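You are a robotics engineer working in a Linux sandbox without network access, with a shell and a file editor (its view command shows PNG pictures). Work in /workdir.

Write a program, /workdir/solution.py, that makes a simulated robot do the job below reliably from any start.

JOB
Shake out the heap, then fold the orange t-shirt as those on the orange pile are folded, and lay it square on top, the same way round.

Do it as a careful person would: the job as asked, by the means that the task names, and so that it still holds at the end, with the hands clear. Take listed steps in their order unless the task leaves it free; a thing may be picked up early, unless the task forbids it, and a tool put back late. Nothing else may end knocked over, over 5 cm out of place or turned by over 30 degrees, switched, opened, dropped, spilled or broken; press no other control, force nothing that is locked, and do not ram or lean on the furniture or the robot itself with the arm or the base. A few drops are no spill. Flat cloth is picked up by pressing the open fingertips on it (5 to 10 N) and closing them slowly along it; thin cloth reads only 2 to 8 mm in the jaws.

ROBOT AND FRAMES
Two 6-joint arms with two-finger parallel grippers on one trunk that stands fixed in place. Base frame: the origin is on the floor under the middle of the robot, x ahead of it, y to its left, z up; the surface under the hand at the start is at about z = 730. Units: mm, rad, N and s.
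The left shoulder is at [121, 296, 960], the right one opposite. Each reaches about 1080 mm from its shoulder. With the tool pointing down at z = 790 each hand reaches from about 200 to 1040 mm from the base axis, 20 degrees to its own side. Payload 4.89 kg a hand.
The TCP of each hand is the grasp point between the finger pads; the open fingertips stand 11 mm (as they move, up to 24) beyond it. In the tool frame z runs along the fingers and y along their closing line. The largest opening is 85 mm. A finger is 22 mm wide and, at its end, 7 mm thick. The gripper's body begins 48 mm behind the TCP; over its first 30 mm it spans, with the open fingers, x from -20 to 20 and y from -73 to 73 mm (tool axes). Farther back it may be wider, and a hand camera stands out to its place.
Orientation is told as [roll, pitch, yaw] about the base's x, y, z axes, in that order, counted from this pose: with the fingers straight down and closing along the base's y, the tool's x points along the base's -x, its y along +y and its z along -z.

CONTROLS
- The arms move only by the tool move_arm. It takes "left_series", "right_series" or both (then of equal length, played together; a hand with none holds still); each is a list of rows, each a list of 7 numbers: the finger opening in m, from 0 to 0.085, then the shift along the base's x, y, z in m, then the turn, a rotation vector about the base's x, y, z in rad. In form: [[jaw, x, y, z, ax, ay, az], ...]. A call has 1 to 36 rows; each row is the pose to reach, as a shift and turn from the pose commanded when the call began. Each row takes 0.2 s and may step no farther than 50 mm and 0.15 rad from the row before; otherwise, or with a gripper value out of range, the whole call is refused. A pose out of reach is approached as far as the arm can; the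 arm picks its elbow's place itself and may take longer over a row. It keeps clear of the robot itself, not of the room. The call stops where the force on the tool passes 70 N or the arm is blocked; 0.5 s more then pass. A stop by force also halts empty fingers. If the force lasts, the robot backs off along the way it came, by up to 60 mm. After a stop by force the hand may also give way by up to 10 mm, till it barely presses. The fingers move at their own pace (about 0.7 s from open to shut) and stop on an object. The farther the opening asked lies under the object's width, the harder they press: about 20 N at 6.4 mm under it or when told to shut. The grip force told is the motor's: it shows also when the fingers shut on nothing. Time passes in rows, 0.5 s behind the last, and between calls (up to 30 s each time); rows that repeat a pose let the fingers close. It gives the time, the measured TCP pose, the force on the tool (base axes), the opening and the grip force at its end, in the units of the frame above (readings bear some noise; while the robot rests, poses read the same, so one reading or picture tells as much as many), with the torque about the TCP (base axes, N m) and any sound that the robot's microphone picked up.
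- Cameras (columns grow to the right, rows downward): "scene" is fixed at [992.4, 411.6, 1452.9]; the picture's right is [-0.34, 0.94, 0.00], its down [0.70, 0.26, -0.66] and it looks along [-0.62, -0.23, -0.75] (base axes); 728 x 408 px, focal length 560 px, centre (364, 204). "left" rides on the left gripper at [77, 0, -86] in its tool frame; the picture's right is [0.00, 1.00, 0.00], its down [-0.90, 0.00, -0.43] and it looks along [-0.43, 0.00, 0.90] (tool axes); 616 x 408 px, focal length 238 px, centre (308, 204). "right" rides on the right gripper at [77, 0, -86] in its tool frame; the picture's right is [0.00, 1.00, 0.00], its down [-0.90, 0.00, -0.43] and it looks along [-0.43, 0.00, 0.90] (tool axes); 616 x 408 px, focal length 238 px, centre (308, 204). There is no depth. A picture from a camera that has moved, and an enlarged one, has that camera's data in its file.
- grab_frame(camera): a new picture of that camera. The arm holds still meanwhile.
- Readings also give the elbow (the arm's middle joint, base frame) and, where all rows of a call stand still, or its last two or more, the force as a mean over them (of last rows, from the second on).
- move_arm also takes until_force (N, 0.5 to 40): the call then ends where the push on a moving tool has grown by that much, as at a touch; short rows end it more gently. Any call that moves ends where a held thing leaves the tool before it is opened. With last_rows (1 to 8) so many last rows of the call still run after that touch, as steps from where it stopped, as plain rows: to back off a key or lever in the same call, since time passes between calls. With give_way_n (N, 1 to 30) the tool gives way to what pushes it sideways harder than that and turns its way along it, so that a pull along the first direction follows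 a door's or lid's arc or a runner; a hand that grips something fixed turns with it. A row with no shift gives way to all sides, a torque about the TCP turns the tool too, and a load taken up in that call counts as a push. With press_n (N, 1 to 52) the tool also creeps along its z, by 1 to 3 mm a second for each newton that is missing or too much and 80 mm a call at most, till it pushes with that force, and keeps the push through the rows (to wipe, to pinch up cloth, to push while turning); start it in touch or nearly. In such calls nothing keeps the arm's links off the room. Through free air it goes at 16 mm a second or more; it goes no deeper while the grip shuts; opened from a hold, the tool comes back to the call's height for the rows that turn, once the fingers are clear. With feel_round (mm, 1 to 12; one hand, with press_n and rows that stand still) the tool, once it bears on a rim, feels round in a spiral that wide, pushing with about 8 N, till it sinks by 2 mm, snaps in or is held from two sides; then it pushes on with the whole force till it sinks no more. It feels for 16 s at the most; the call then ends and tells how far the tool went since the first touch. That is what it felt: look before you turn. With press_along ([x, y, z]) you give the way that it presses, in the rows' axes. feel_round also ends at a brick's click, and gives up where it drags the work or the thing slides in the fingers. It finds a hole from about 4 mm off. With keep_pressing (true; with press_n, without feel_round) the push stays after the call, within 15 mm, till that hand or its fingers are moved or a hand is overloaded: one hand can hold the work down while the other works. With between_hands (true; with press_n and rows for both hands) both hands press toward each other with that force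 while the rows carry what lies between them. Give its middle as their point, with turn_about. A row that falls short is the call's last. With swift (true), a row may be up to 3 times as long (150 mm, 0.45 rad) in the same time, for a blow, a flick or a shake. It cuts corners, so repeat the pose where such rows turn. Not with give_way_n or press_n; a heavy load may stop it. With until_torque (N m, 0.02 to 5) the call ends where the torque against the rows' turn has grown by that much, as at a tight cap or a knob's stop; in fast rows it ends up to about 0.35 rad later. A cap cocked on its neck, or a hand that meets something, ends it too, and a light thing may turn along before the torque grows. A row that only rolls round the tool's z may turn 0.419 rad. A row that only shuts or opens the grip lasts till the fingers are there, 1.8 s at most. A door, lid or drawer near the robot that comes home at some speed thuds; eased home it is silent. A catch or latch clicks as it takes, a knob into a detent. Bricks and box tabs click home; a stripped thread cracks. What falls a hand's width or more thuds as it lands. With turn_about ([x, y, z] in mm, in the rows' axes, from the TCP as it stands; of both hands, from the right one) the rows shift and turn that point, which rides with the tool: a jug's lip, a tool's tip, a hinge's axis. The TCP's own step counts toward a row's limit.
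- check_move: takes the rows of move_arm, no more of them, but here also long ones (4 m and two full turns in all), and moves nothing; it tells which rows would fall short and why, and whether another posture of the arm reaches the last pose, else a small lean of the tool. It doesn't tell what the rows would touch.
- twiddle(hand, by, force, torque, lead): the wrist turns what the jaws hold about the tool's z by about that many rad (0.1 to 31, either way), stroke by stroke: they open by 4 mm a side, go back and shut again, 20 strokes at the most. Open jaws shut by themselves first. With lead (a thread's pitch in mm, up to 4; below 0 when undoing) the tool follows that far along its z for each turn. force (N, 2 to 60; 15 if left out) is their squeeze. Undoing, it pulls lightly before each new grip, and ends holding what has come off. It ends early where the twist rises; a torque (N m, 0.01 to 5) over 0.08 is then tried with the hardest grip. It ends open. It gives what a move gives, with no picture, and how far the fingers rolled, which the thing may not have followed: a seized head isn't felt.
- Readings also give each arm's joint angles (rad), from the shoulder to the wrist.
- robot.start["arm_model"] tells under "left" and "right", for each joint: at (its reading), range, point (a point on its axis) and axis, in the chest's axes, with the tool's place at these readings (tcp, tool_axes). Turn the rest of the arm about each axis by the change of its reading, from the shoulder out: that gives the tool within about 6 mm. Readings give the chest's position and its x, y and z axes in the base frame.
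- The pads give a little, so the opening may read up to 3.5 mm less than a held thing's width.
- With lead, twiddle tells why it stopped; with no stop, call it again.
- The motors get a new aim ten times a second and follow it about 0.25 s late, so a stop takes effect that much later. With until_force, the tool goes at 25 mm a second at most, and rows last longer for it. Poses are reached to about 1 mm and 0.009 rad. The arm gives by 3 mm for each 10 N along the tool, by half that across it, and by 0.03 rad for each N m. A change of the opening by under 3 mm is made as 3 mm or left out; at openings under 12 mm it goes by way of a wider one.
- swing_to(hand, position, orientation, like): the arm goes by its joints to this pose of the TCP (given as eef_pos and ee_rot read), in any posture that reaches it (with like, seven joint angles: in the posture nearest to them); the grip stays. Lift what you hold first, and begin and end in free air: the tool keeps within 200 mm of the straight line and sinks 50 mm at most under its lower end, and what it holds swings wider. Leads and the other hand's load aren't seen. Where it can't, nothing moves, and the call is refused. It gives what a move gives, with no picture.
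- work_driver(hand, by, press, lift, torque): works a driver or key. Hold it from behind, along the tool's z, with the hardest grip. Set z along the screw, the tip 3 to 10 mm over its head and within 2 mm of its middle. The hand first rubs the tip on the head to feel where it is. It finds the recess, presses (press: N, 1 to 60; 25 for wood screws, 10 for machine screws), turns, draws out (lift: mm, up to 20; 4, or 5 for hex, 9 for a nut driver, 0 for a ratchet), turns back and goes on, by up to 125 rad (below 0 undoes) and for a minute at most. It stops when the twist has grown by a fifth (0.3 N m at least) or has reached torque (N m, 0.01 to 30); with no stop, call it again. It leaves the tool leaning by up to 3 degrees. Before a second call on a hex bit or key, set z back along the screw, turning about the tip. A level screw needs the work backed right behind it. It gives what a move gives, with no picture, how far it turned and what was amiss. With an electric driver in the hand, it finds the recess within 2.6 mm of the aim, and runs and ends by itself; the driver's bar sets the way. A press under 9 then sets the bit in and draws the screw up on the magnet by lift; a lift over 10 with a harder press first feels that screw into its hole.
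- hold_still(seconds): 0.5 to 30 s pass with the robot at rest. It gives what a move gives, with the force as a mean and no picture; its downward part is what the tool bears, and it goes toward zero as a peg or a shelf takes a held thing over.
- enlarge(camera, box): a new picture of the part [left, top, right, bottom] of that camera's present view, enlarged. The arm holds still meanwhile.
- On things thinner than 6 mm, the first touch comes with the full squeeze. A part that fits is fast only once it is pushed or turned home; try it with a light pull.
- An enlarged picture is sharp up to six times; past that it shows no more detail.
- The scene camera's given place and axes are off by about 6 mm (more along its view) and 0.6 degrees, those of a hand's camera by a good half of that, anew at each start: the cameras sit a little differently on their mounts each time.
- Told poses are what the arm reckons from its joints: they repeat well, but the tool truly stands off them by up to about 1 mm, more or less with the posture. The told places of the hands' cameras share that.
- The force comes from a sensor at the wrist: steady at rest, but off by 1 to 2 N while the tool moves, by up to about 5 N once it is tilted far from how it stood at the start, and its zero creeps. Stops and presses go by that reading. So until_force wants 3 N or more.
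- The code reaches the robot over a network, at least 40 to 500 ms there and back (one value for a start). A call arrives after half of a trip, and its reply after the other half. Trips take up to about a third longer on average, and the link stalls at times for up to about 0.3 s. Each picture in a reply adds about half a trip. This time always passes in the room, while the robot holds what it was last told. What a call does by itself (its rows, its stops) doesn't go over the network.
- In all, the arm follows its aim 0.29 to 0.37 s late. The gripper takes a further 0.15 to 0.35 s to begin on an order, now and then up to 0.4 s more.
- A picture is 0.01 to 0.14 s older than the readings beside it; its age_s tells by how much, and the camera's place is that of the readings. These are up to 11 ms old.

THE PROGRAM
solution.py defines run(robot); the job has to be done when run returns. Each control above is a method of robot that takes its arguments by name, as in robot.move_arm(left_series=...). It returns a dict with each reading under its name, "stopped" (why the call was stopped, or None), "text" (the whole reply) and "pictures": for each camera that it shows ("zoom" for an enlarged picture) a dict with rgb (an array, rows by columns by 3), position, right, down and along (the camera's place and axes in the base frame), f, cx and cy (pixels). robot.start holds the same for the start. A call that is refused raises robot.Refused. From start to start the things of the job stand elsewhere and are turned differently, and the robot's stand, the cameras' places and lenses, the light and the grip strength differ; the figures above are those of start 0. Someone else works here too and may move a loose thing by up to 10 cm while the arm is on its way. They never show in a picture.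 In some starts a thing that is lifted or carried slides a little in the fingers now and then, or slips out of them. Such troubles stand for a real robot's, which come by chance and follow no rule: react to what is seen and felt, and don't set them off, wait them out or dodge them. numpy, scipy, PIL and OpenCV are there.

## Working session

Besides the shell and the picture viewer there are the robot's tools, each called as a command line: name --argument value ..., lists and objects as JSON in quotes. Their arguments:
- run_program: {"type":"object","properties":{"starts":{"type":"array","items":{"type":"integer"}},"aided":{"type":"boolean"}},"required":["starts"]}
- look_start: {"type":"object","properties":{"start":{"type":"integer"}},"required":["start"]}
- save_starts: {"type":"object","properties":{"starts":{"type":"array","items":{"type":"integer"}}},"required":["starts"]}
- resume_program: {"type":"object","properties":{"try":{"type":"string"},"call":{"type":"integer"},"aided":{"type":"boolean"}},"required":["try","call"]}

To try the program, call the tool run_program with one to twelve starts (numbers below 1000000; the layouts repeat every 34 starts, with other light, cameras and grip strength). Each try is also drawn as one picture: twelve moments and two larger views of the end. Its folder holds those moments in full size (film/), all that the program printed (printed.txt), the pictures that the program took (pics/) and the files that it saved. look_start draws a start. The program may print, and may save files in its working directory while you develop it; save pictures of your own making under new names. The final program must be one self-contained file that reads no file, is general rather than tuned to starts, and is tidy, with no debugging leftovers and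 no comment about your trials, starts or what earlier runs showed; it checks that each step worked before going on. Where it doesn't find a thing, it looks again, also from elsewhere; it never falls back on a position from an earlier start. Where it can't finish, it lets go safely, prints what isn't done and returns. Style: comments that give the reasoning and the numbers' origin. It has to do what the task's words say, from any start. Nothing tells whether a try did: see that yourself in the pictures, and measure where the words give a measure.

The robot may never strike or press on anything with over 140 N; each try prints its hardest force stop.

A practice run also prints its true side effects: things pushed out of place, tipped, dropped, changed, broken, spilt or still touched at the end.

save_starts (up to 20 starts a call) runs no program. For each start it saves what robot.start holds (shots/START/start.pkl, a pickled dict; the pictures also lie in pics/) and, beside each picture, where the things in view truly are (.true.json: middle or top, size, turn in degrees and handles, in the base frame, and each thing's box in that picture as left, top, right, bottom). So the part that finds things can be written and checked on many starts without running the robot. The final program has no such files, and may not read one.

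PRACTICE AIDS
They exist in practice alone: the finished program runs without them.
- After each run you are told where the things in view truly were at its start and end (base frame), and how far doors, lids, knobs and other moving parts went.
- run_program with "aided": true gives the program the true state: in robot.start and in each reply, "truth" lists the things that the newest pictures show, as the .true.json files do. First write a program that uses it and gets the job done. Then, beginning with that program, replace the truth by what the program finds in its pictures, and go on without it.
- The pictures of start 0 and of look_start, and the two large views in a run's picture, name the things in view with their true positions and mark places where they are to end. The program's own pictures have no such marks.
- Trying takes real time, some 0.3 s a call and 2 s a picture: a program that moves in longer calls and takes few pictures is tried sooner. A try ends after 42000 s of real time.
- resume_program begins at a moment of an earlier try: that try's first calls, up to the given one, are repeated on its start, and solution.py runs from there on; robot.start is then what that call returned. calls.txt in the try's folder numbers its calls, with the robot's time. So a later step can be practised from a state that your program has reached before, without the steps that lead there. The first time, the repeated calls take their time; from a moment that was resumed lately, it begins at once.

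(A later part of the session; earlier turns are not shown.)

run_program --starts '[239,244,255,263,242,250,257,271,258,249,260,266]' --aided true

```text
start 239: the program ran to its end; ended at 483 s after 187 calls; force stops 0; side effects: none; picture: runs/022_start239/film.png
truly, at the start (base frame, mm): orange t-shirt middle [650.0, 403.0, 764.0], its own corners (two of the hem, then the upper outer ends) [[720.0, 410.0, 732.0], [663.0, 399.0, 731.0], [616.0, 499.0, 731.0], [702.0, 326.0, 731.0]], the middle of its top edge [560.0, 425.0, 732.0], 20% lying open; round brush middle [392.0, 777.0, 781.0], turned -115.0 degrees; rod oil bottle middle [413.0, 822.0, 786.0], turned -115.0 degrees; folded orange t-shirt middle [606.0, 75.0, 761.0], turned -84.0 degrees; sheet cleaner bottle middle [436.0, 871.0, 789.0], turned -115.0 degrees; folded orange t-shirt middle [618.0, 83.0, 740.0], turned -87.0 degrees; caddy middle [425.0, 847.0, 746.0], turned -115.0 degrees; glue stick middle [458.0, 918.0, 778.0], turned -115.0 degrees
truly, at the end (base frame, mm): orange t-shirt middle [571.0, 430.0, 735.0], its own corners (two of the hem, then the upper outer ends) [[356.0, 561.0, 760.0], [363.0, 260.0, 742.0], [709.0, 207.0, 736.0], [655.0, 622.0, 736.0]], the middle of its top edge [761.0, 452.0, 732.0], 91% lying open; round brush middle [392.0, 777.0, 781.0], turned -115.0 degrees; rod oil bottle middle [413.0, 822.0, 786.0], turned -115.0 degrees; caddy middle [425.0, 847.0, 746.0], turned -115.0 degrees; sheet cleaner bottle middle [436.0, 871.0, 789.0], turned -115.0 degrees; folded orange t-shirt middle [604.0, 72.0, 761.0], turned -85.0 degrees; folded orange t-shirt middle [617.0, 81.0, 740.0], turned -88.0 degrees; glue stick middle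 [458.0, 918.0, 778.0], turned -115.0 degrees
Starting over: the shirt does not lie square on the pile
Starting over: an arm fell short of its aim
Starting over: an arm fell short of its aim
Not done: the shirt is not folded neatly on the pile, because an arm fell short of its aim

start 244: the program ran to its end; ended at 317 s after 119 calls; force stops 0; side effects: none; picture: runs/022_start244/film.png
truly, at the start (base frame, mm): orange t-shirt middle [708.0, 326.0, 763.0], its own corners (two of the hem, then the upper outer ends) [[713.0, 370.0, 731.0], [719.0, 315.0, 732.0], [714.0, 210.0, 731.0], [645.0, 353.0, 733.0]], the middle of its top edge [711.0, 293.0, 782.0], 18% lying open; folded orange t-shirt middle [638.0, -53.0, 761.0], turned -100.0 degrees; folded orange t-shirt middle [648.0, -56.0, 740.0], turned -103.0 degrees; round brush middle [423.0, 562.0, 781.0], turned -94.0 degrees; rod oil bottle middle [426.0, 612.0, 786.0], turned -94.0 degrees; sheet cleaner bottle middle [430.0, 666.0, 789.0], turned -94.0 degrees; caddy middle [429.0, 640.0, 746.0], turned -94.0 degrees; glue stick middle [434.0, 718.0, 778.0], turned -94.0 degrees; tray middle [740.0, 790.0, 745.0], turned -90.0 degrees; towel middle [770.0, 795.0, 753.0], its own corners [[759.0, 806.0, 735.0], [709.0, 694.0, 739.0], [796.0, 715.0, 735.0], [821.0, 914.0, 735.0]], 27% lying open
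truly, at the end (base frame, mm): orange t-shirt middle [513.0, 259.0, 735.0], its own corners (two of the hem, then the upper outer ends) [[737.0, 116.0, 732.0], [732.0, 420.0, 736.0], [419.0, 418.0, 731.0], [437.0, 75.0, 731.0]], the middle of its top edge [312.0, 251.0, 732.0], 91% lying open
Starting over: FORCED stack
RECOVERED from stack

start 255: the program ran to its end; ended at 327 s after 126 calls; force stops 0; side effects: none; picture: runs/022_start255/film.png
truly, at the start (base frame, mm): orange t-shirt middle [658.0, 426.0, 763.0], its own corners (two of the hem, then the upper outer ends) [[663.0, 470.0, 731.0], [669.0, 415.0, 732.0], [664.0, 310.0, 731.0], [595.0, 453.0, 733.0]], the middle of its top edge [661.0, 393.0, 782.0], 18% lying open; folded orange t-shirt middle [591.0, 60.0, 761.0], turned -69.0 degrees; folded orange t-shirt middle [599.0, 69.0, 740.0], turned -72.0 degrees
truly, at the end (base frame, mm): orange t-shirt middle [591.0, 411.0, 736.0], its own corners (two of the hem, then the upper outer ends) [[387.0, 572.0, 744.0], [369.0, 266.0, 742.0], [702.0, 187.0, 741.0], [714.0, 585.0, 754.0]], the middle of its top edge [761.0, 410.0, 741.0], 88% lying open
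Starting over: FORCED stack
RECOVERED from stack

start 263: the program ran to its end; ended at 337 s after 129 calls; force stops 0; side effects: none; picture: runs/022_start263/film.png
truly, at the start (base frame, mm): orange t-shirt middle [750.0, 302.0, 764.0], its own corners (two of the hem, then the upper outer ends) [[820.0, 310.0, 732.0], [763.0, 299.0, 731.0], [716.0, 399.0, 731.0], [802.0, 226.0, 731.0]], the middle of its top edge [660.0, 325.0, 732.0], 20% lying open; folded orange t-shirt middle [662.0, -84.0, 761.0], turned -105.0 degrees; folded orange t-shirt middle [671.0, -84.0, 740.0], turned -107.0 degrees; round brush middle [576.0, 699.0, 781.0], turned -58.0 degrees; rod oil bottle middle [549.0, 741.0, 786.0], turned -58.0 degrees; sheet cleaner bottle middle [520.0, 787.0, 789.0], turned -58.0 degrees; caddy middle [534.0, 765.0, 746.0], turned -58.0 degrees; glue stick middle [493.0, 831.0, 778.0], turned -58.0 degrees
truly, at the end (base frame, mm): orange t-shirt middle [567.0, 241.0, 735.0], its own corners (two of the hem, then the upper outer ends) [[790.0, 81.0, 736.0], [791.0, 392.0, 732.0], [479.0, 416.0, 731.0], [462.0, 76.0, 735.0]], the middle of its top edge [364.0, 242.0, 732.0], 94% lying open
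Starting over: FORCED stack
RECOVERED from stack

start 242: the program ran to its end; ended at 295 s after 113 calls; force stops 0; side effects: none; picture: runs/022_start242/film.png
truly, at the start (base frame, mm): orange t-shirt middle [652.0, 394.0, 763.0], its own corners (two of the hem, then the upper outer ends) [[647.0, 350.0, 731.0], [641.0, 405.0, 732.0], [646.0, 510.0, 731.0], [715.0, 367.0, 733.0]], the middle of its top edge [649.0, 427.0, 782.0], 18% lying open; round brush middle [443.0, 663.0, 781.0], turned -95.0 degrees; rod oil bottle middle [447.0, 712.0, 786.0], turned -95.0 degrees; sheet cleaner bottle middle [452.0, 766.0, 789.0], turned -95.0 degrees; caddy middle [450.0, 740.0, 746.0], turned -95.0 degrees; folded orange t-shirt middle [593.0, 55.0, 761.0], turned -68.0 degrees; glue stick middle [457.0, 818.0, 778.0], turned -95.0 degrees; folded orange t-shirt middle [600.0, 63.0, 740.0], turned -70.0 degrees
truly, at the end (base frame, mm): orange t-shirt middle [566.0, 409.0, 734.0], its own corners (two of the hem, then the upper outer ends) [[368.0, 569.0, 746.0], [373.0, 276.0, 750.0], [660.0, 218.0, 757.0], [674.0, 641.0, 740.0]], the middle of its top edge [756.0, 400.0, 732.0], 91% lying open
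Starting over: FORCED hem
RECOVERED from hem

start 250: the program ran to its end; ended at 282 s after 97 calls; force stops 0; side effects: none; picture: runs/022_start250/film.png
truly, at the start (base frame, mm): orange t-shirt middle [708.0, 326.0, 763.0], its own corners (two of the hem, then the upper outer ends) [[713.0, 370.0, 731.0], [719.0, 315.0, 732.0], [714.0, 210.0, 731.0], [645.0, 353.0, 733.0]], the middle of its top edge [711.0, 293.0, 782.0], 18% lying open; folded orange t-shirt middle [641.0, -6.0, 761.0], turned -70.0 degrees; round brush middle [420.0, 588.0, 781.0], turned -93.0 degrees; folded orange t-shirt middle [649.0, 3.0, 740.0], turned -73.0 degrees; rod oil bottle middle [422.0, 638.0, 786.0], turned -93.0 degrees; sheet cleaner bottle middle [425.0, 692.0, 789.0], turned -93.0 degrees; caddy middle [424.0, 666.0, 746.0], turned -93.0 degrees; glue stick middle [427.0, 744.0, 778.0], turned -93.0 degrees
truly, at the end (base frame, mm): orange t-shirt middle [583.0, 349.0, 735.0], its own corners (two of the hem, then the upper outer ends) [[359.0, 505.0, 737.0], [362.0, 212.0, 743.0], [715.0, 223.0, 749.0], [707.0, 523.0, 751.0]], the middle of its top edge [774.0, 338.0, 732.0], 90% lying open
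Starting over: FORCED hem
RECOVERED from hem

start 257: the program ran to its end; ended at 395 s after 134 calls; force stops 0; side effects: none; picture: runs/022_start257/film.png
truly, at the start (base frame, mm): orange t-shirt middle [658.0, 426.0, 763.0], its own corners (two of the hem, then the upper outer ends) [[663.0, 471.0, 731.0], [669.0, 415.0, 732.0], [664.0, 310.0, 731.0], [595.0, 453.0, 733.0]], the middle of its top edge [661.0, 393.0, 782.0], 18% lying open; folded orange t-shirt middle [591.0, 58.0, 761.0], turned -112.0 degrees; folded orange t-shirt middle [600.0, 62.0, 740.0], turned -115.0 degrees; round brush middle [516.0, 822.0, 781.0], turned -72.0 degrees; rod oil bottle middle [501.0, 870.0, 786.0], turned -72.0 degrees; caddy middle [492.0, 896.0, 746.0], turned -72.0 degrees; sheet cleaner bottle middle [485.0, 921.0, 789.0], turned -72.0 degrees
truly, at the end (base frame, mm): orange t-shirt middle [594.0, 405.0, 734.0], its own corners (two of the hem, then the upper outer ends) [[365.0, 558.0, 735.0], [369.0, 280.0, 738.0], [721.0, 214.0, 747.0], [706.0, 573.0, 732.0]], the middle of its top edge [789.0, 387.0, 732.0], 92% lying open
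Starting over: FORCED pack
RECOVERED from pack

start 271: the program ran to its end; ended at 348 s after 134 calls; force stops 0; side effects: none; picture: runs/022_start271/film.png
truly, at the start (base frame, mm): orange t-shirt middle [652.0, 344.0, 763.0], its own corners (two of the hem, then the upper outer ends) [[647.0, 300.0, 731.0], [641.0, 355.0, 732.0], [646.0, 460.0, 731.0], [715.0, 317.0, 733.0]], the middle of its top edge [649.0, 377.0, 782.0], 18% lying open; round brush middle [487.0, 631.0, 781.0], turned -59.0 degrees; rod oil bottle middle [461.0, 674.0, 786.0], turned -59.0 degrees; sheet cleaner bottle middle [433.0, 720.0, 789.0], turned -59.0 degrees; glue stick middle [407.0, 765.0, 778.0], turned -59.0 degrees; caddy middle [447.0, 698.0, 746.0], turned -59.0 degrees; folded orange t-shirt middle [600.0, 19.0, 761.0], turned -91.0 degrees; folded orange t-shirt middle [610.0, 20.0, 740.0], turned -94.0 degrees
truly, at the end (base frame, mm): orange t-shirt middle [600.0, 347.0, 735.0], its own corners (two of the hem, then the upper outer ends) [[376.0, 494.0, 740.0], [368.0, 204.0, 743.0], [680.0, 170.0, 731.0], [732.0, 465.0, 747.0]], the middle of its top edge [793.0, 355.0, 732.0], 86% lying open
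Starting over: FORCED pack
RECOVERED from pack

start 258: the program ran to its end; ended at 293 s after 103 calls; force stops 0; side effects: none; picture: runs/022_start258/film.png
truly, at the start (base frame, mm): orange t-shirt middle [650.0, 402.0, 764.0], its own corners (two of the hem, then the upper outer ends) [[720.0, 410.0, 732.0], [663.0, 399.0, 731.0], [616.0, 499.0, 731.0], [702.0, 326.0, 731.0]], the middle of its top edge [560.0, 425.0, 732.0], 20% lying open; round brush middle [501.0, 722.0, 781.0], turned -95.0 degrees; rod oil bottle middle [506.0, 772.0, 786.0], turned -95.0 degrees; folded orange t-shirt middle [582.0, 29.0, 761.0], turned -104.0 degrees; folded orange t-shirt middle [592.0, 28.0, 740.0], turned -107.0 degrees; sheet cleaner bottle middle [510.0, 826.0, 789.0], turned -95.0 degrees; caddy middle [508.0, 800.0, 746.0], turned -95.0 degrees; glue stick middle [515.0, 877.0, 778.0], turned -95.0 degrees; tray middle [690.0, 890.0, 745.0], turned -90.0 degrees; towel middle [720.0, 895.0, 753.0], its own corners [[709.0, 906.0, 735.0], [659.0, 794.0, 739.0], [746.0, 815.0, 735.0], [771.0, 1014.0, 735.0]], 27% lying open
truly, at the end (base frame, mm): orange t-shirt middle [587.0, 369.0, 734.0], its own corners (two of the hem, then the upper outer ends) [[372.0, 521.0, 740.0], [359.0, 227.0, 746.0], [710.0, 195.0, 745.0], [721.0, 536.0, 748.0]], the middle of its top edge [780.0, 357.0, 732.0], 93% lying open
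Starting over: FORCED hem
RECOVERED from hem

start 249: the program ran to its end; ended at 295 s after 104 calls; force stops 0; side effects: none; picture: runs/022_start249/film.png
truly, at the start (base frame, mm): orange t-shirt middle [752.0, 394.0, 763.0], its own corners (two of the hem, then the upper outer ends) [[747.0, 350.0, 731.0], [741.0, 405.0, 732.0], [746.0, 510.0, 731.0], [815.0, 367.0, 733.0]], the middle of its top edge [749.0, 427.0, 782.0], 18% lying open; round brush middle [591.0, 745.0, 781.0], turned -102.0 degrees; rod oil bottle middle [602.0, 794.0, 786.0], turned -102.0 degrees; folded orange t-shirt middle [682.0, 11.0, 761.0], turned -68.0 degrees; folded orange t-shirt middle [690.0, 19.0, 740.0], turned -70.0 degrees; sheet cleaner bottle middle [613.0, 847.0, 789.0], turned -102.0 degrees; caddy middle [608.0, 822.0, 746.0], turned -102.0 degrees; glue stick middle [624.0, 898.0, 778.0], turned -102.0 degrees
truly, at the end (base frame, mm): orange t-shirt middle [580.0, 368.0, 734.0], its own corners (two of the hem, then the upper outer ends) [[354.0, 523.0, 740.0], [364.0, 219.0, 744.0], [714.0, 164.0, 747.0], [691.0, 604.0, 738.0]], the middle of its top edge [777.0, 370.0, 732.0], 96% lying open
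Starting over: FORCED strip
RECOVERED from strip

start 260: the program ran to its end; ended at 263 s after 104 calls; force stops 0; side effects: none; picture: runs/022_start260/film.png
truly, at the start (base frame, mm): orange t-shirt middle [652.0, 394.0, 763.0], its own corners (two of the hem, then the upper outer ends) [[647.0, 350.0, 731.0], [641.0, 405.0, 732.0], [646.0, 510.0, 731.0], [715.0, 367.0, 733.0]], the middle of its top edge [649.0, 427.0, 782.0], 18% lying open; folded orange t-shirt middle [597.0, 61.0, 761.0], turned -94.0 degrees; folded orange t-shirt middle [607.0, 60.0, 740.0], turned -97.0 degrees; round brush middle [358.0, 767.0, 781.0], turned -125.0 degrees; rod oil bottle middle [387.0, 808.0, 786.0], turned -125.0 degrees; sheet cleaner bottle middle [418.0, 852.0, 789.0], turned -125.0 degrees; caddy middle [403.0, 831.0, 746.0], turned -125.0 degrees
truly, at the end (base frame, mm): orange t-shirt middle [587.0, 384.0, 736.0], its own corners (two of the hem, then the upper outer ends) [[379.0, 546.0, 742.0], [361.0, 259.0, 749.0], [721.0, 234.0, 746.0], [711.0, 590.0, 739.0]], the middle of its top edge [776.0, 372.0, 735.0], 87% lying open
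Starting over: FORCED strip
RECOVERED from strip

start 266: the program ran to its end; ended at 654 s after 232 calls; force stops 0; side effects: none; picture: runs/022_start266/film.png
truly, at the start (base frame, mm): orange t-shirt middle [658.0, 376.0, 763.0], its own corners (two of the hem, then the upper outer ends) [[663.0, 421.0, 731.0], [669.0, 365.0, 732.0], [664.0, 260.0, 731.0], [595.0, 403.0, 733.0]], the middle of its top edge [661.0, 343.0, 782.0], 18% lying open; folded orange t-shirt middle [594.0, 69.0, 761.0], turned -66.0 degrees; folded orange t-shirt middle [601.0, 76.0, 740.0], turned -68.0 degrees; round brush middle [451.0, 770.0, 781.0], turned -100.0 degrees; rod oil bottle middle [460.0, 819.0, 786.0], turned -100.0 degrees; caddy middle [465.0, 846.0, 746.0], turned -100.0 degrees; sheet cleaner bottle middle [470.0, 872.0, 789.0], turned -100.0 degrees
truly, at the end (base frame, mm): orange t-shirt middle [572.0, 419.0, 735.0], its own corners (two of the hem, then the upper outer ends) [[359.0, 566.0, 747.0], [363.0, 280.0, 749.0], [652.0, 233.0, 736.0], [693.0, 644.0, 738.0]], the middle of its top edge [765.0, 407.0, 732.0], 91% lying open
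Starting over: an arm fell short of its aim
Starting over: an arm fell short of its aim
Starting over: FORCED strip
RECOVERED from strip
```

```bash
cd /workdir; for s in 239 266; do echo "== $s"; grep -E "^(CREASE|survey|ROUND|FINAL|HALF|PACK|   SHORT)" runs/022_start$s/log.txt | sed 's/np.float64//g; s/array//g' | cut -c1-330; done; for s in 244 255 263; do grep -h FINAL runs/022_start$s/log.txt; done;  grep -B3 -A4 SHORT runs/022_start239/log.txt | grep call | cut -c1-160; grep -B3 -A4 SHORT runs/022_start266/log.txt | grep call | cut -c1-160
```

```text
== 239
survey 217.0 -157.0 Pile(middle=([603.53100586,  78.03538513]), axis=([0.99778516, 0.06651901]), length=(218.4528604099633), width=(182.00044237738038), height=(41.00015599968697), print_middle=([552.4715872 ,  73.19660353])) 176.1
CREASE {'left': ([324.84668738, 314.04568414]), 'right': ([710.19287486, 290.2431693 ])} {'left': ((-0.04159265358979347), (-1.1102230246251565e-16), -0.0), 'right': ((-0.052583061610941506), (0.3999999999999997), -0.0)}
HALF 446.0 164.0 0.9 room 25.5 {'left': ([651., 210.]), 'right': ([521., 214.])} {'left': ((0.0), (-0.20000000000000007), (0.13514827408377886)), 'right': ((0.0), (0.19999999999999984), (0.13514827408377886))}
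PACK 227.0 169.1 0.9
FINAL overhang far, left, near, right [5.0, 11.0, -1.5, 16.5] print shift [36.6, -1.2] bulge 14.1 7864
ROUND the shirt does not lie square on the pile
   SHORT left [330.0, 548.8, 798.0] [338.2, 548.8, 777.1] 731, 0.0, 1.531, 2.433, 1.876, 2.691]; right_elbow: [178.1, -162.0, 1276.1]; left joints allow a turn about the tool's z of: [0.0, -6.109]; right joints allow a turn about the tool's z of: [0.349, -5.76]; chest position: [-0.0, -0.1, 960.2]; chest axes: [[1.0, 0.0, 0.0], 
   SHORT left [547.0, 581.9, 1237.7] [339.8, 548.2, 789.0] 618, 0.0, 1.628, 2.56, 1.803, 2.684]; right_elbow: [166.9, -198.1, 1306.0]; left joints allow a turn about the tool's z of: [0.0, -6.109]; right joints allow a turn about the tool's z of: [0.349, -5.585]; chest position: [-0.0, -0.1, 960.2]; chest axes: [[1.0, 0.0, 0.0],
   SHORT right [350.0, -320.0, 980.0] [329.3, 259.0, 845.3] 618, 0.0, 1.628, 2.56, 1.803, 2.684]; right_elbow: [166.9, -198.1, 1306.0]; left joints allow a turn about the tool's z of: [0.0, -6.109]; right joints allow a turn about the tool's z of: [0.349, -5.585]; chest position: [-0.0, -0.1, 960.2]; chest axes: [[1.0, 0.0, 0.0]
ROUND an arm fell short of its aim
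   SHORT left [339.8, 548.2, 840.0] [341.5, 548.5, 792.4] 618, 0.0, 1.628, 2.56, 1.803, 2.684]; right_elbow: [166.9, -198.1, 1306.0]; left joints allow a turn about the tool's z of: [0.0, -6.109]; right joints allow a turn about the tool's z of: [0.349, -5.585]; chest position: [-0.0, -0.1, 960.2]; chest axes: [[1.0, 0.0, 0.0], 
   SHORT left [547.0, 581.9, 1237.7] [343.9, 548.2, 803.7] 0, 1.628, 2.56, 1.803, 2.684]; right_elbow: [166.9, -198.1, 1306.0]; left joints allow a turn about the tool's z of: [0.0, -6.109]; right joints allow a turn about the tool's z of: [0.349, -5.585]; chest position: [-0.0, -0.2, 960.2]; chest axes: [[1.0, 0.0, 0.0], [0.0, 
   SHORT right [350.0, -320.0, 980.0] [329.3, 258.9, 845.3] 0, 1.628, 2.56, 1.803, 2.684]; right_elbow: [166.9, -198.1, 1306.0]; left joints allow a turn about the tool's z of: [0.0, -6.109]; right joints allow a turn about the tool's z of: [0.349, -5.585]; chest position: [-0.0, -0.2, 960.2]; chest axes: [[1.0, 0.0, 0.0], [0.0,
ROUND an arm fell short of its aim
   SHORT left [343.9, 548.2, 840.0] [344.4, 547.6, 808.7] 618, 0.0, 1.628, 2.56, 1.803, 2.684]; right_elbow: [166.9, -198.1, 1306.0]; left joints allow a turn about the tool's z of: [0.0, -6.109]; right joints allow a turn about the tool's z of: [0.349, -5.585]; chest position: [-0.0, -0.1, 960.2]; chest axes: [[1.0, 0.0, 0.0], 
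   SHORT left [547.0, 581.9, 1237.7] [346.3, 548.1, 813.6] 0, 1.628, 2.56, 1.803, 2.684]; right_elbow: [166.9, -198.1, 1306.0]; left joints allow a turn about the tool's z of: [0.0, -6.109]; right joints allow a turn about the tool's z of: [0.349, -5.585]; chest position: [-0.0, -0.2, 960.2]; chest axes: [[1.0, 0.0, 0.0], [0.0, 
   SHORT right [350.0, -320.0, 980.0] [329.3, 258.9, 845.3] 0, 1.628, 2.56, 1.803, 2.684]; right_elbow: [166.9, -198.1, 1306.0]; left joints allow a turn about the tool's z of: [0.0, -6.109]; right joints allow a turn about the tool's z of: [0.349, -5.585]; chest position: [-0.0, -0.2, 960.2]; chest axes: [[1.0, 0.0, 0.0], [0.0,
ROUND an arm fell short of its aim
   SHORT left [346.3, 548.1, 840.0] [347.4, 547.9, 816.2] .0, 1.628, 2.56, 1.803, 2.684]; right_elbow: [166.9, -198.1, 1306.0]; left joints allow a turn about the tool's z of: [0.0, -6.109]; right joints allow a turn about the tool's z of: [0.349, -5.585]; chest position: [-0.0, 0.0, 960.2]; chest axes: [[1.0, 0.0, 0.0], [0.0, 1
== 266
survey 217.0 -205.0 Pile(middle=([591.72015381,  71.74320984]), axis=([0.91281824, 0.40836608]), length=(222.2774584875092), width=(178.94261230632208), height=(40.100047999983985), print_middle=([545.4163522 ,  52.67169811])) 198.8
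CREASE {'left': ([333.00770742, 337.13792153]), 'right': ([714.04832769, 332.22876331])} {'left': ((0.008407346410206795), (-1.1102230246251565e-16), -0.0), 'right': ((0.21333254329414553), (0.4999999999999998), -0.0)}
   SHORT left [660.0, 644.2, 743.0] [285.0, 643.7, 1043.3] m would meet the other arm; short by 14.0 mm and 0.017 rad); left joints allow a turn about the tool's z of: [0.175, -5.76]; right joints allow a turn about the tool's z of: [0.698, -5.236]; chest position: [0.1, -0.2, 960.1]; chest axes: [[1.0, 0.0, 0.0001], [0.0, 1.0, 
   SHORT right [660.0, 252.8, 743.0] [281.7, 252.4, 1053.7] m would meet the other arm; short by 14.0 mm and 0.017 rad); left joints allow a turn about the tool's z of: [0.175, -5.76]; right joints allow a turn about the tool's z of: [0.698, -5.236]; chest position: [0.1, -0.2, 960.1]; chest axes: [[1.0, 0.0, 0.0001], [0.0, 1.0,
ROUND an arm fell short of its aim
CREASE {'left': ([326.8143494 , 329.26863985]), 'right': ([710.02267268, 324.39254993])} {'left': ((-0.04159265358979347), (-1.1102230246251565e-16), -0.0), 'right': ((0.006410168610311295), (0.5999999999999999), -0.0)}
   SHORT left [660.0, 645.6, 743.0] [285.1, 644.8, 1042.7] rm would meet the other arm; short by 15.0 mm and 0.017 rad); left joints allow a turn about the tool's z of: [0.175, -5.76]; right joints allow a turn about the tool's z of: [0.524, -5.585]; chest position: [0.1, 0.1, 960.1]; chest axes: [[1.0, 0.0, -0.0001], [0.0, 1.0,
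   SHORT right [660.0, 252.8, 743.0] [281.4, 252.6, 1054.2] rm would meet the other arm; short by 15.0 mm and 0.017 rad); left joints allow a turn about the tool's z of: [0.175, -5.76]; right joints allow a turn about the tool's z of: [0.524, -5.585]; chest position: [0.1, 0.1, 960.1]; chest axes: [[1.0, 0.0, -0.0001], [0.0, 1.0
ROUND an arm fell short of its aim
CREASE {'left': ([771.24240464, 376.83088024]), 'right': ([393.79138504, 337.65519825])} {'left': ((0.04999999999999982), (-1.1102230246251565e-16), -0.0), 'right': ((0.03997868712328989), (-1.1102230246251565e-16), -0.0)}
ROUND FORCED strip
FINAL overhang far, left, near, right [-3.7, 3.1, 13.0, -0.7] print shift [4.5, 9.6] bulge 5.6 6308
FINAL overhang far, left, near, right [-3.2, 4.6, 6.4, -2.9] print shift [6.4, 3.4] bulge 3.9 5732
FINAL overhang far, left, near, right [18.4, 13.1, -3.9, 9.2] print shift [34.3, -10.2] bulge 12.1 6476
  call 178 t=463.0 dt=3.9 real 134  l [713.0, 516.0, 733.0] o=3.1 r [721.0, 233.0, 733.0] o=2.3 [1.8, 0.2, 7.1] [1.1, 0.8, 6.0]
  call 179 t=468.1 dt=5.1 real 121  l [836.0, 549.0, 1189.0] o=3.1 r [837.0, 259.0, 1187.0] o=2.3
  call 180 t=472.4 dt=4.3 real 59  l [379.0, 549.0, 740.0] o=3.1 r [380.0, 259.0, 739.0] o=2.3
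  call 181 t=474.5 dt=2.1 real 27  l [338.0, 549.0, 777.0] o=30.0 r [330.0, 258.0, 794.0] o=30.4
  call 182 t=476.4 dt=1.9 real 7  l [340.0, 548.0, 789.0] o=30.0 r [329.0, 259.0, 845.0] o=30.4
  call 183 t=478.4 dt=2.0 real 4  l [341.0, 548.0, 792.0] o=39.9 r [329.0, 259.0, 845.0] o=40.3
  call 184 t=479.3 dt=0.9 real 2  l [344.0, 548.0, 804.0] o=39.9 r [329.0, 259.0, 845.0] o=40.3
  call 185 t=480.9 dt=1.6 real 3  l [344.0, 548.0, 809.0] o=39.9 r [329.0, 259.0, 845.0] o=40.3
  call 186 t=481.8 dt=0.9 real 2  l [346.0, 548.0, 814.0] o=39.9 r [329.0, 259.0, 845.0] o=40.3
SETBACK Traceback (most recent call last):
  call 187 t=483.4 dt=1.6 real 3  l [347.0, 548.0, 816.0] o=39.9 r [329.0, 259.0, 845.0] o=40.3
  call 45 t=109.0 dt=3.1 real 16  l [331.0, 338.0, 738.0] o=40.0 r [709.0, 331.0, 742.0] o=40.5
  call 46 t=115.5 dt=6.5 real 191  l [332.0, 338.0, 732.0] o=3.9 r [715.0, 332.0, 737.0] o=4.8 [0.5, 0.0, 9.6] [0.5, -1.3, 8.6]
  call 47 t=120.3 dt=4.8 real 136  l [276.0, 644.0, 1083.0] o=3.9 r [276.0, 253.0, 1079.0] o=3.9
  call 48 t=121.3 dt=1.0 real 30  l [285.0, 644.0, 1043.0] o=3.9 r [282.0, 252.0, 1054.0] o=3.9
  call 49 t=123.5 dt=2.2 real 62  l [285.0, 644.0, 1043.0] o=3.9 r [282.0, 253.0, 1053.0] o=40.0
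  call 50 t=125.7 dt=2.2 real 57  r [350.0, -320.0, 979.0] o=40.0
  call 138 t=382.7 dt=3.2 real 17  l [325.0, 331.0, 737.0] o=39.6 r [705.0, 324.0, 742.0] o=40.7
  call 139 t=389.3 dt=6.6 real 177  l [327.0, 331.0, 732.0] o=3.7 r [711.0, 324.0, 739.0] o=4.4 [0.3, 1.7, 8.9] [0.7, -1.4, 9.1]
  call 140 t=394.1 dt=4.8 real 143  l [275.0, 645.0, 1083.0] o=3.2 r [276.0, 253.0, 1079.0] o=2.8
  call 141 t=395.3 dt=1.2 real 31  l [285.0, 645.0, 1043.0] o=3.2 r [281.0, 253.0, 1054.0] o=2.8
  call 142 t=397.4 dt=2.1 real 52  l [285.0, 645.0, 1043.0] o=3.2 r [281.0, 252.0, 1054.0] o=39.6
  call 143 t=399.8 dt=2.4 real 73  r [349.0, -319.0, 980.0] o=39.6
```

```bash
cd /workdir && ls && wc src/*.py && cat src/a_head.py src/b_arms.py
```

```text
__pycache__
dev
pics
runs
shots
solution.py
src
src_017
src_019
src_020
start0
view
   71   360  2244 src/a_head.py
  273  2029 15351 src/b_arms.py
  174  1298  9395 src/c_sight.py
  583  4125 33326 src/d_job.py
 1101  7812 60316 total
"""Shake out the orange t-shirt, fold it like those on the pile and lay it on top.

1. Survey: the table's edges, the pile (place, turn, height) and the free lane to its left.
2. Shake out: a cloth that hangs from one point has a corner lowest, and one that hangs from two
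   corners lays itself open when it is drawn down onto the table. That is repeated until the hem
   shows; hung from its hem, the shirt comes to lie flat, and it is laid with the print up.
3. Fold: lifted along one fold line, the shirt drops that side behind it and is laid on its face.
   The other side is folded over, then the hem is folded up to the collar.
4. Stack: the pack is lifted by its fold and drawn onto the pile with the print up.

Every step is checked in the jaws and in a picture; a spoilt fold is shaken out again.
Lengths are in mm, in the base frame; a height is counted from the table.
"""
import math
import pickle  # DEV
import time  # DEV
import traceback  # DEV
from collections import namedtuple
from contextlib import suppress

import cv2
import numpy as np
from scipy import ndimage
from scipy.spatial.transform import Rotation

HANDS = ("left", "right")
TABLE_Z = 730.0
UP = np.array([0.0, 0.0, 1.0])
AHEAD, LEFT = np.array([1.0, 0.0]), np.array([0.0, 1.0])

# The shirt, as measured flat: hem to collar points, width of the body, its middle line to a sleeve's tip, area.
SHIRT_LENGTH, SHIRT_WIDTH, SLEEVE_REACH, SHIRT_AREA = 427.0, 312.0, 238.0, 145000.0


class Setback(Exception):
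    """A step did not work; the message tells what was seen or felt."""


def log(*a):  # DEV
    with open("log.txt", "a") as f:  # DEV
        print(*[np.round(x, 1).tolist() if isinstance(x, (np.ndarray, float)) else x for x in a], file=f)  # DEV
  # DEV
  # DEV
def unit(v):
    return np.asarray(v, float) / max(np.linalg.norm(v), 1e-9)


def distance(a, b):
    return np.linalg.norm(np.subtract(a, b), axis=-1)


def wrap(angle):
    return (angle + math.pi) % (2 * math.pi) - math.pi


def heading(v):
    return math.atan2(v[1], v[0])


def direction(angle):
    return np.array([math.cos(angle), math.sin(angle)])


def across(v):
    return np.array([-v[1], v[0]])


def above(xy, height):
    return np.array([xy[0], xy[1], TABLE_Z + height])


# ---------------------------------------------------------------- the arms' shape

# A pose is that of the shut fingertips, which stand TIP beyond the TCP; None means "as before".
Pose = namedtuple("Pose", "tip rot jaw", defaults=(None, None, None))
TIP = 24.0
BASE = {"left": np.array([60.0, 420.0, 960.0]), "right": np.array([60.0, -420.0, 960.0])}


def tool(yaw, tilt=0.0, roll=0.0):
    """A hand that points down. Tilted, both fingertips stay level; rolled, one stands lower than the other."""
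    return Rotation.from_euler("xyz", [roll, -tilt, yaw])


def leant(rot, lean):
    """rot with the fingers swung toward the level vector lean, by its length in rad."""
    return Rotation.from_rotvec([lean[1], -lean[0], 0.0]) * rot


class Arm:
    """An arm as capsules, elbow up; the lengths are those of robot.start["arm_model"].

    The hands work as little as 140 mm apart, and the robot's own check lets grippers meet.
    """
    RADII = np.array([60, 60, 50, 55, 38, 40, 40, 40, 40, 20, 12, 20.0])
    GAPS = np.array([40, 40, 40, 48, 40, 40, 12, 12, 12, 12, 12, 12.0])  # the robot wants more room round its links

    def __init__(self, hand, tip, rot):
        ahead, closing, back = rot.as_matrix().T
        side = 1 if hand == "left" else -1
        shoulder = BASE[hand]
        wrist = tip + (242 + TIP) * back
        radius = max(distance(wrist[:2], shoulder[:2]), 135.0)
        self.heading = heading(wrist - shoulder) + side * math.asin(134 / radius)
        self.roll = wrap(heading(closing) - math.pi / 2 - self.heading)
        forward = np.array([*direction(self.heading), 0.0])
        inward = side * np.array([forward[1], -forward[0], 0.0])
        offset = unit(np.cross(side * inward, back))
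        knuckle = wrist + 100 * offset
        level, rise = (knuckle - shoulder) @ forward, knuckle[2] - shoulder[2]
        span = math.hypot(level, rise)
        pitch = math.atan2(rise, level) + math.acos(min(1.0, (425 ** 2 + span ** 2 - 392 ** 2) / (2 * 425 * span)))
        elbow = shoulder + 425 * (math.cos(pitch) * forward + math.sin(pitch) * UP)
        camera = tip - 77 * ahead + (86 + TIP) * back
        self.links = np.array([
            (shoulder - 100 * UP, shoulder + 20 * UP), (shoulder + 38 * inward, shoulder + 158 * inward),
            (shoulder + 138 * inward, elbow + 138 * inward), (elbow + 27 * inward, elbow + 147 * inward),
            (elbow + 7 * inward, knuckle - 127 * inward), (knuckle - 147 * inward, knuckle - 7 * inward),
            (knuckle + 10 * offset, knuckle - 110 * offset), (wrist + 20 * back, wrist - 100 * back),
            (wrist - 100 * back, tip + 124 * back), (tip + 99 * back - 35 * closing, tip + 99 * back + 35 * closing),
            (tip + 74 * back, tip + 14 * back), (camera, camera)])
        # Under 0, the arm is stretched out, or its wrist is too near its own base.
        self.room = min(795 - span, radius - 195, self.gaps(self, slice(3))[:, 5:].min() - 45)

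    def gaps(self, other, links=slice(None)):
        mine = self.links[links]
        points = mine[:, :1] + np.linspace(0, 1, 10)[:, None] * (mine[:, 1:] - mine[:, :1])
        along = other.links[:, 1] - other.links[:, 0]
        apart = points[:, :, None] - other.links[:, 0]
        share = np.clip((apart * along).sum(-1) / np.maximum((along * along).sum(-1), 1e-9), 0, 1)
        nearest = np.linalg.norm(apart - share[..., None] * along, axis=-1).min(1)
        return nearest - self.RADII[links, None] - self.RADII

    def clearance(self, other):
        return (self.gaps(other) - np.maximum.outer(self.GAPS, self.GAPS)).min()


def eased(poses, leans):
    """Leans (hand -> level vector, starting from those given) with which both arms can take their poses."""
    def arm(hand, lean):
        return Arm(hand, poses[hand].tip, leant(poses[hand].rot, lean))

    def strain(arms):
        return -sum(min(0.0, room) for room in (
            arms["left"].room, arms["right"].room, arms["left"].clearance(arms["right"])))

    arms = {hand: arm(hand, leans.get(hand, (0, 0))) for hand in HANDS}
    least = strain(arms)
    while least > 0:
        trials = [(hand, lean + 0.08 * step) for hand, lean in leans.items() for step in (AHEAD, -AHEAD, LEFT, -LEFT)]
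        trials = [(hand, lean, {**arms, hand: arm(hand, lean)}) for hand, lean in trials if np.linalg.norm(lean) < 1.2]
        strains = [strain(trial[2]) for trial in trials]
        if not trials or min(strains) > max(least - 1, 0):
            break
        hand, lean, arms = trials[int(np.argmin(strains))]
        leans, least = {**leans, hand: lean}, min(strains)
    return leans


def choose_grips(spots, closings, turn=0.0, slew=0.6, scoop=0.0):
    """For each hand the (yaw, tilt, roll) that pinches most nearly upright and along the heading asked.

    The wrist must be left room to turn on by turn; scoop points the fingers toward that heading by so many rad.
    Gives None if the spots can't be reached together.
    """
    usable = {}
    for hand, spot in spots.items():
        options = sorted(
            (2 * abs(off) + 2.5 * tilt ** 2 + 0.5 * abs(tilt) + 0.05 * abs(yaw), (yaw, tilt, -side * scoop))
            for off in np.arange(-slew, slew + 0.01, 0.2) for tilt in np.arange(-0.7, 0.71, 0.1)
            for side in (1, -1) for yaw in [wrap(closings[hand] + off + side * math.pi / 2)])
        usable[hand] = []
        for cost, grip in options:
            arm = Arm(hand, above(spot, 0), tool(*grip))
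            if arm.room > -5 and max(abs(arm.roll), abs(arm.roll + turn)) < 2.5:
                usable[hand].append((cost, grip, arm))
            if len(usable[hand]) >= (30 if len(spots) > 1 else 1):
                break
    if len(spots) == 1:
        return {hand: found[0][1] for hand, found in usable.items() if found} or None
    pairs = sorted(((a, b) for a in usable["left"] for b in usable["right"]), key=lambda ab: ab[0][0] + ab[1][0])
    return next(({"left": a[1], "right": b[1]} for a, b in pairs if a[2].clearance(b[2]) > 3), None)


# ---------------------------------------------------------------- moving

def between(start, end, count):
    """count even steps from one set of poses (hand -> Pose) to another."""
    turns = {hand: (end[hand].rot * start[hand].rot.inv()).as_rotvec() for hand in end}
    return [{hand: Pose(start[hand].tip + share * (end[hand].tip - start[hand].tip),
                        Rotation.from_rotvec(share * turns[hand]) * start[hand].rot,
                        start[hand].jaw + share * (end[hand].jaw - start[hand].jaw)) for hand in end}
            for share in np.arange(1, count + 1) / count]


def rows_needed(start, end, pace, turn):
    return max(1, *(math.ceil(max(distance(end[hand].tip, start[hand].tip) / pace,
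                                  (end[hand].rot * start[hand].rot.inv()).magnitude() / turn) - 1e-6) for hand in end))


class Hands:
    """Moves the hands through poses in the base frame, and remembers what they were last told."""

    def __init__(self, robot):
        self.robot = robot
        self.reply = robot.start
        self.pose = {hand: self.measured(hand, min(85.0, self.reply[hand + "_opening"])) for hand in HANDS}
        self.calls = 0  # DEV

    def measured(self, hand, jaw):
        rot = Rotation.from_euler("xyz", self.reply[hand + "_ee_rot"])
        return Pose(np.array(self.reply[hand + "_eef_pos"]) - TIP * rot.apply(UP), rot, jaw)

    def holds(self, hand):
        """Two layers of the shirt read 1.5 mm in the shut jaws, empty jaws 0."""
        return self.pose[hand].jaw < 1 and self.reply[hand + "_opening"] > 0.6

    def play(self, rows, **options):
        """Sends rows (each hand -> Pose) as they are; raises Setback where the hands don't get there."""
        def tcp(pose):
            return pose.tip + TIP * pose.rot.apply(UP)

        for first in range(0, len(rows), 36):
            chunk = rows[first:first + 36]
            series = {hand + "_series": [
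                [float(v) for v in (row[hand].jaw / 1000, *(tcp(row[hand]) - tcp(self.pose[hand])) / 1000,
                                    *(row[hand].rot * self.pose[hand].rot.inv()).as_rotvec())]
                for row in chunk] for hand in chunk[0]}
            t, c = time.time(), self.reply["clock"]  # DEV
            self.reply = self.robot.move_arm(**series, **options)
            by_feel = "press_n" in options or "until_force" in options
            short = False
            for hand, aim in chunk[-1].items():
                got = self.measured(hand, aim.jaw)
                miss = distance(got.tip, aim.tip)
                self.pose[hand] = got if by_feel or self.reply["stopped"] or miss > 8 else aim
                short |= miss > 25
                if miss > 8 and not by_feel:  # DEV
                    log("   SHORT", hand, aim.tip, got.tip, self.reply["text"][-300:].replace("\n", "; "))  # DEV
            self.calls += 1  # DEV
            log("  call", self.calls, "t=%.1f dt=%.1f real %.0f" % (self.reply["clock"], self.reply["clock"] - c, time.time() - t), (self.reply["stopped"] or "")[:90], *["%s %s o=%.1f" % (h[0], self.measured(h, 0).tip.round().tolist(), self.reply[h + "_opening"]) for h in chunk[0]], *[np.array(self.reply[h + "_contact_force"]) for h in chunk[0] if by_feel])  # DEV
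            if not by_feel and (short or self.reply["stopped"]):
                raise Setback(self.reply["stopped"] or "an arm fell short of its aim")

    def move(self, *steps, pace=45.0, **options):
        """Goes straight from step to step (hand -> Pose, and maybe "pace" in mm a row of 0.2 s).

        An empty step holds still for a row. The hands lean where reach or the other arm asks for it,
        but not wide open fingers near the table, which have to stay level.
        """
        hands = [hand for hand in HANDS if any(hand in step for step in steps)]
        swift = max(step.get("pace", pace) for step in steps) > 45
        turn = 0.4 if swift else 0.145  # rad a row; move_arm allows 0.45 and 0.15
        last = before = {hand: self.pose[hand] for hand in hands}
        rows, leans = [], {}
        for step in steps:
            aim = {hand: Pose(*(old if new is None else new for new, old in zip(step.get(hand, Pose()), last[hand])))
                   for hand in hands}
            for row in between(last, aim, rows_needed(last, aim, step.get("pace", pace), 0.85 * turn)):
                if any(distance(row[hand].tip, before[hand].tip) > 0.1 for hand in hands):
                    leans = eased({**self.pose, **row}, {
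                        hand: 0.8 * leans.get(hand, np.zeros(2)) for hand, pose in row.items()
                        if pose.jaw <= 30 or pose.tip[2] > TABLE_Z + 45})
                row = {hand: pose._replace(rot=leant(pose.rot, leans.get(hand, (0, 0)))) for hand, pose in row.items()}
                rows += between(before, row, rows_needed(before, row, 140, turn))
                before = row
            last = aim
        self.play(rows, **(dict(options, swift=True) if swift else options))

    def way_to(self, aims):
        """Steps that take empty hands up and over to aims, turning by the side where the wrist has no stop."""
        half = {}
        for hand, aim in aims.items():
            now = self.pose[hand]
            start, end = Arm(hand, now.tip, now.rot), Arm(hand, aim.tip, aim.rot)
            tip = (now.tip + aim.tip) / 2
            half[hand] = Pose(above(tip, max(tip[2] - TABLE_Z, 150)),  # the bottles stand up to 115 high
                              tool((start.heading + start.roll + end.heading + end.roll) / 2))
        rise = {hand: Pose(above(pose.tip, 120)) for hand, pose in self.pose.items() if pose.tip[2] < TABLE_Z + 100}
        return [dict(step, pace=125) for step in (rise, half, aims) if step]

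    def pinch(self, spots, grips, jaw=40.0, thickness=4.0):
        """Presses the open fingers on the cloth at spots (hand -> xy) and shuts them; tries up to three times."""
        def over(hands, height, jaw):
            # Shutting lengthens the fingers, so the open ones touch 13 mm lower, along the tool's own axis.
            return {hand: Pose(above(spots[hand], thickness + 11 * abs(math.sin(grips[hand][1])))
                               + height * tool(*grips[hand]).apply(UP), tool(*grips[hand]), jaw) for hand in hands}

        self.move(*self.way_to(over(spots, 115, jaw)), over(spots, 30, jaw), over(spots, 6, jaw), pace=100)
        empty = list(spots)
        for attempt in range(3):
            if attempt:
                jaw += 10
                self.move(over(empty, 14, 0), over(empty, 14, jaw), over(empty, 6, jaw))
            self.play([{hand: self.pose[hand]._replace(jaw=opening) for hand in empty}
                       for opening in [jaw] * 4 + [0.0]], press_n=7)
            empty = [hand for hand in empty if not self.holds(hand)]
            if not empty:
                return
        raise Setback("the fingers shut on nothing")

    def carry(self, *steps, **options):
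        """Moves as move does, and makes sure that no hand has lost its cloth on the way."""
        holding = [hand for hand in HANDS if self.holds(hand)]
        self.move(*steps, **options)
        if not all(self.holds(hand) for hand in holding):
            raise Setback("the shirt slipped out of the fingers")

    def let_go(self, onward=np.zeros(2), jaw=30, rise=4):
        """Opens the shut hands and draws them on and up, so that they comb the pinched edge flat."""
        shut = {hand: pose for hand, pose in self.pose.items() if pose.jaw < 1}
        if shut:
            self.move({hand: Pose(jaw=jaw) for hand in shut},
                      {hand: Pose(pose.tip + [*(30 * onward), rise]) for hand, pose in shut.items()},
                      {hand: Pose(pose.tip + [*(50 * onward), 55]) for hand, pose in shut.items()}, pace=30)


class Span:
    """Both hands on a level line, holding cloth; it is moved and turned about its middle as one."""

    def __init__(self, hands, grips):
        left, right = (hands.pose[hand].tip[:2] for hand in HANDS)
        self.middle, self.gap, self.angle = (left + right) / 2, distance(left, right), heading(left - right)
        self.yaws = {hand: grips[hand][0] for hand in HANDS}

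    def at(self, middle, height, angle=math.pi / 2, lean=(0, 0)):
        """angle is the heading from the right hand to the left one."""
        turn = wrap(angle - self.angle)
        return {hand: Pose(above(middle + side * self.gap / 2 * direction(angle), height),
                           leant(tool(self.yaws[hand] + turn), lean)) for hand, side in zip(HANDS, (1, -1))}

    def hoist(self, middle, height, clear, angle=math.pi / 2):
        """Steps from where it was pinched to that place; it starts to turn at the height clear."""
        turn = wrap(angle - self.angle)
        return [self.at(self.middle, 40, self.angle), self.at(self.middle, clear, self.angle)] + [
            self.at(self.middle + share * (middle - self.middle), clear + min(1, 1.5 * share) * (height - clear),
                    self.angle + share * turn) for share in (0.25, 0.5, 0.75, 1)]


def shakes(pose_at, height, drop, count):
    """Steps that jerk a hanging cloth down and up; pose_at gives the hands' poses for a height."""
    return [{}] + [dict(pose_at(height - dip), pace=140) for dip in (drop, 0)] * count + [{}]
```

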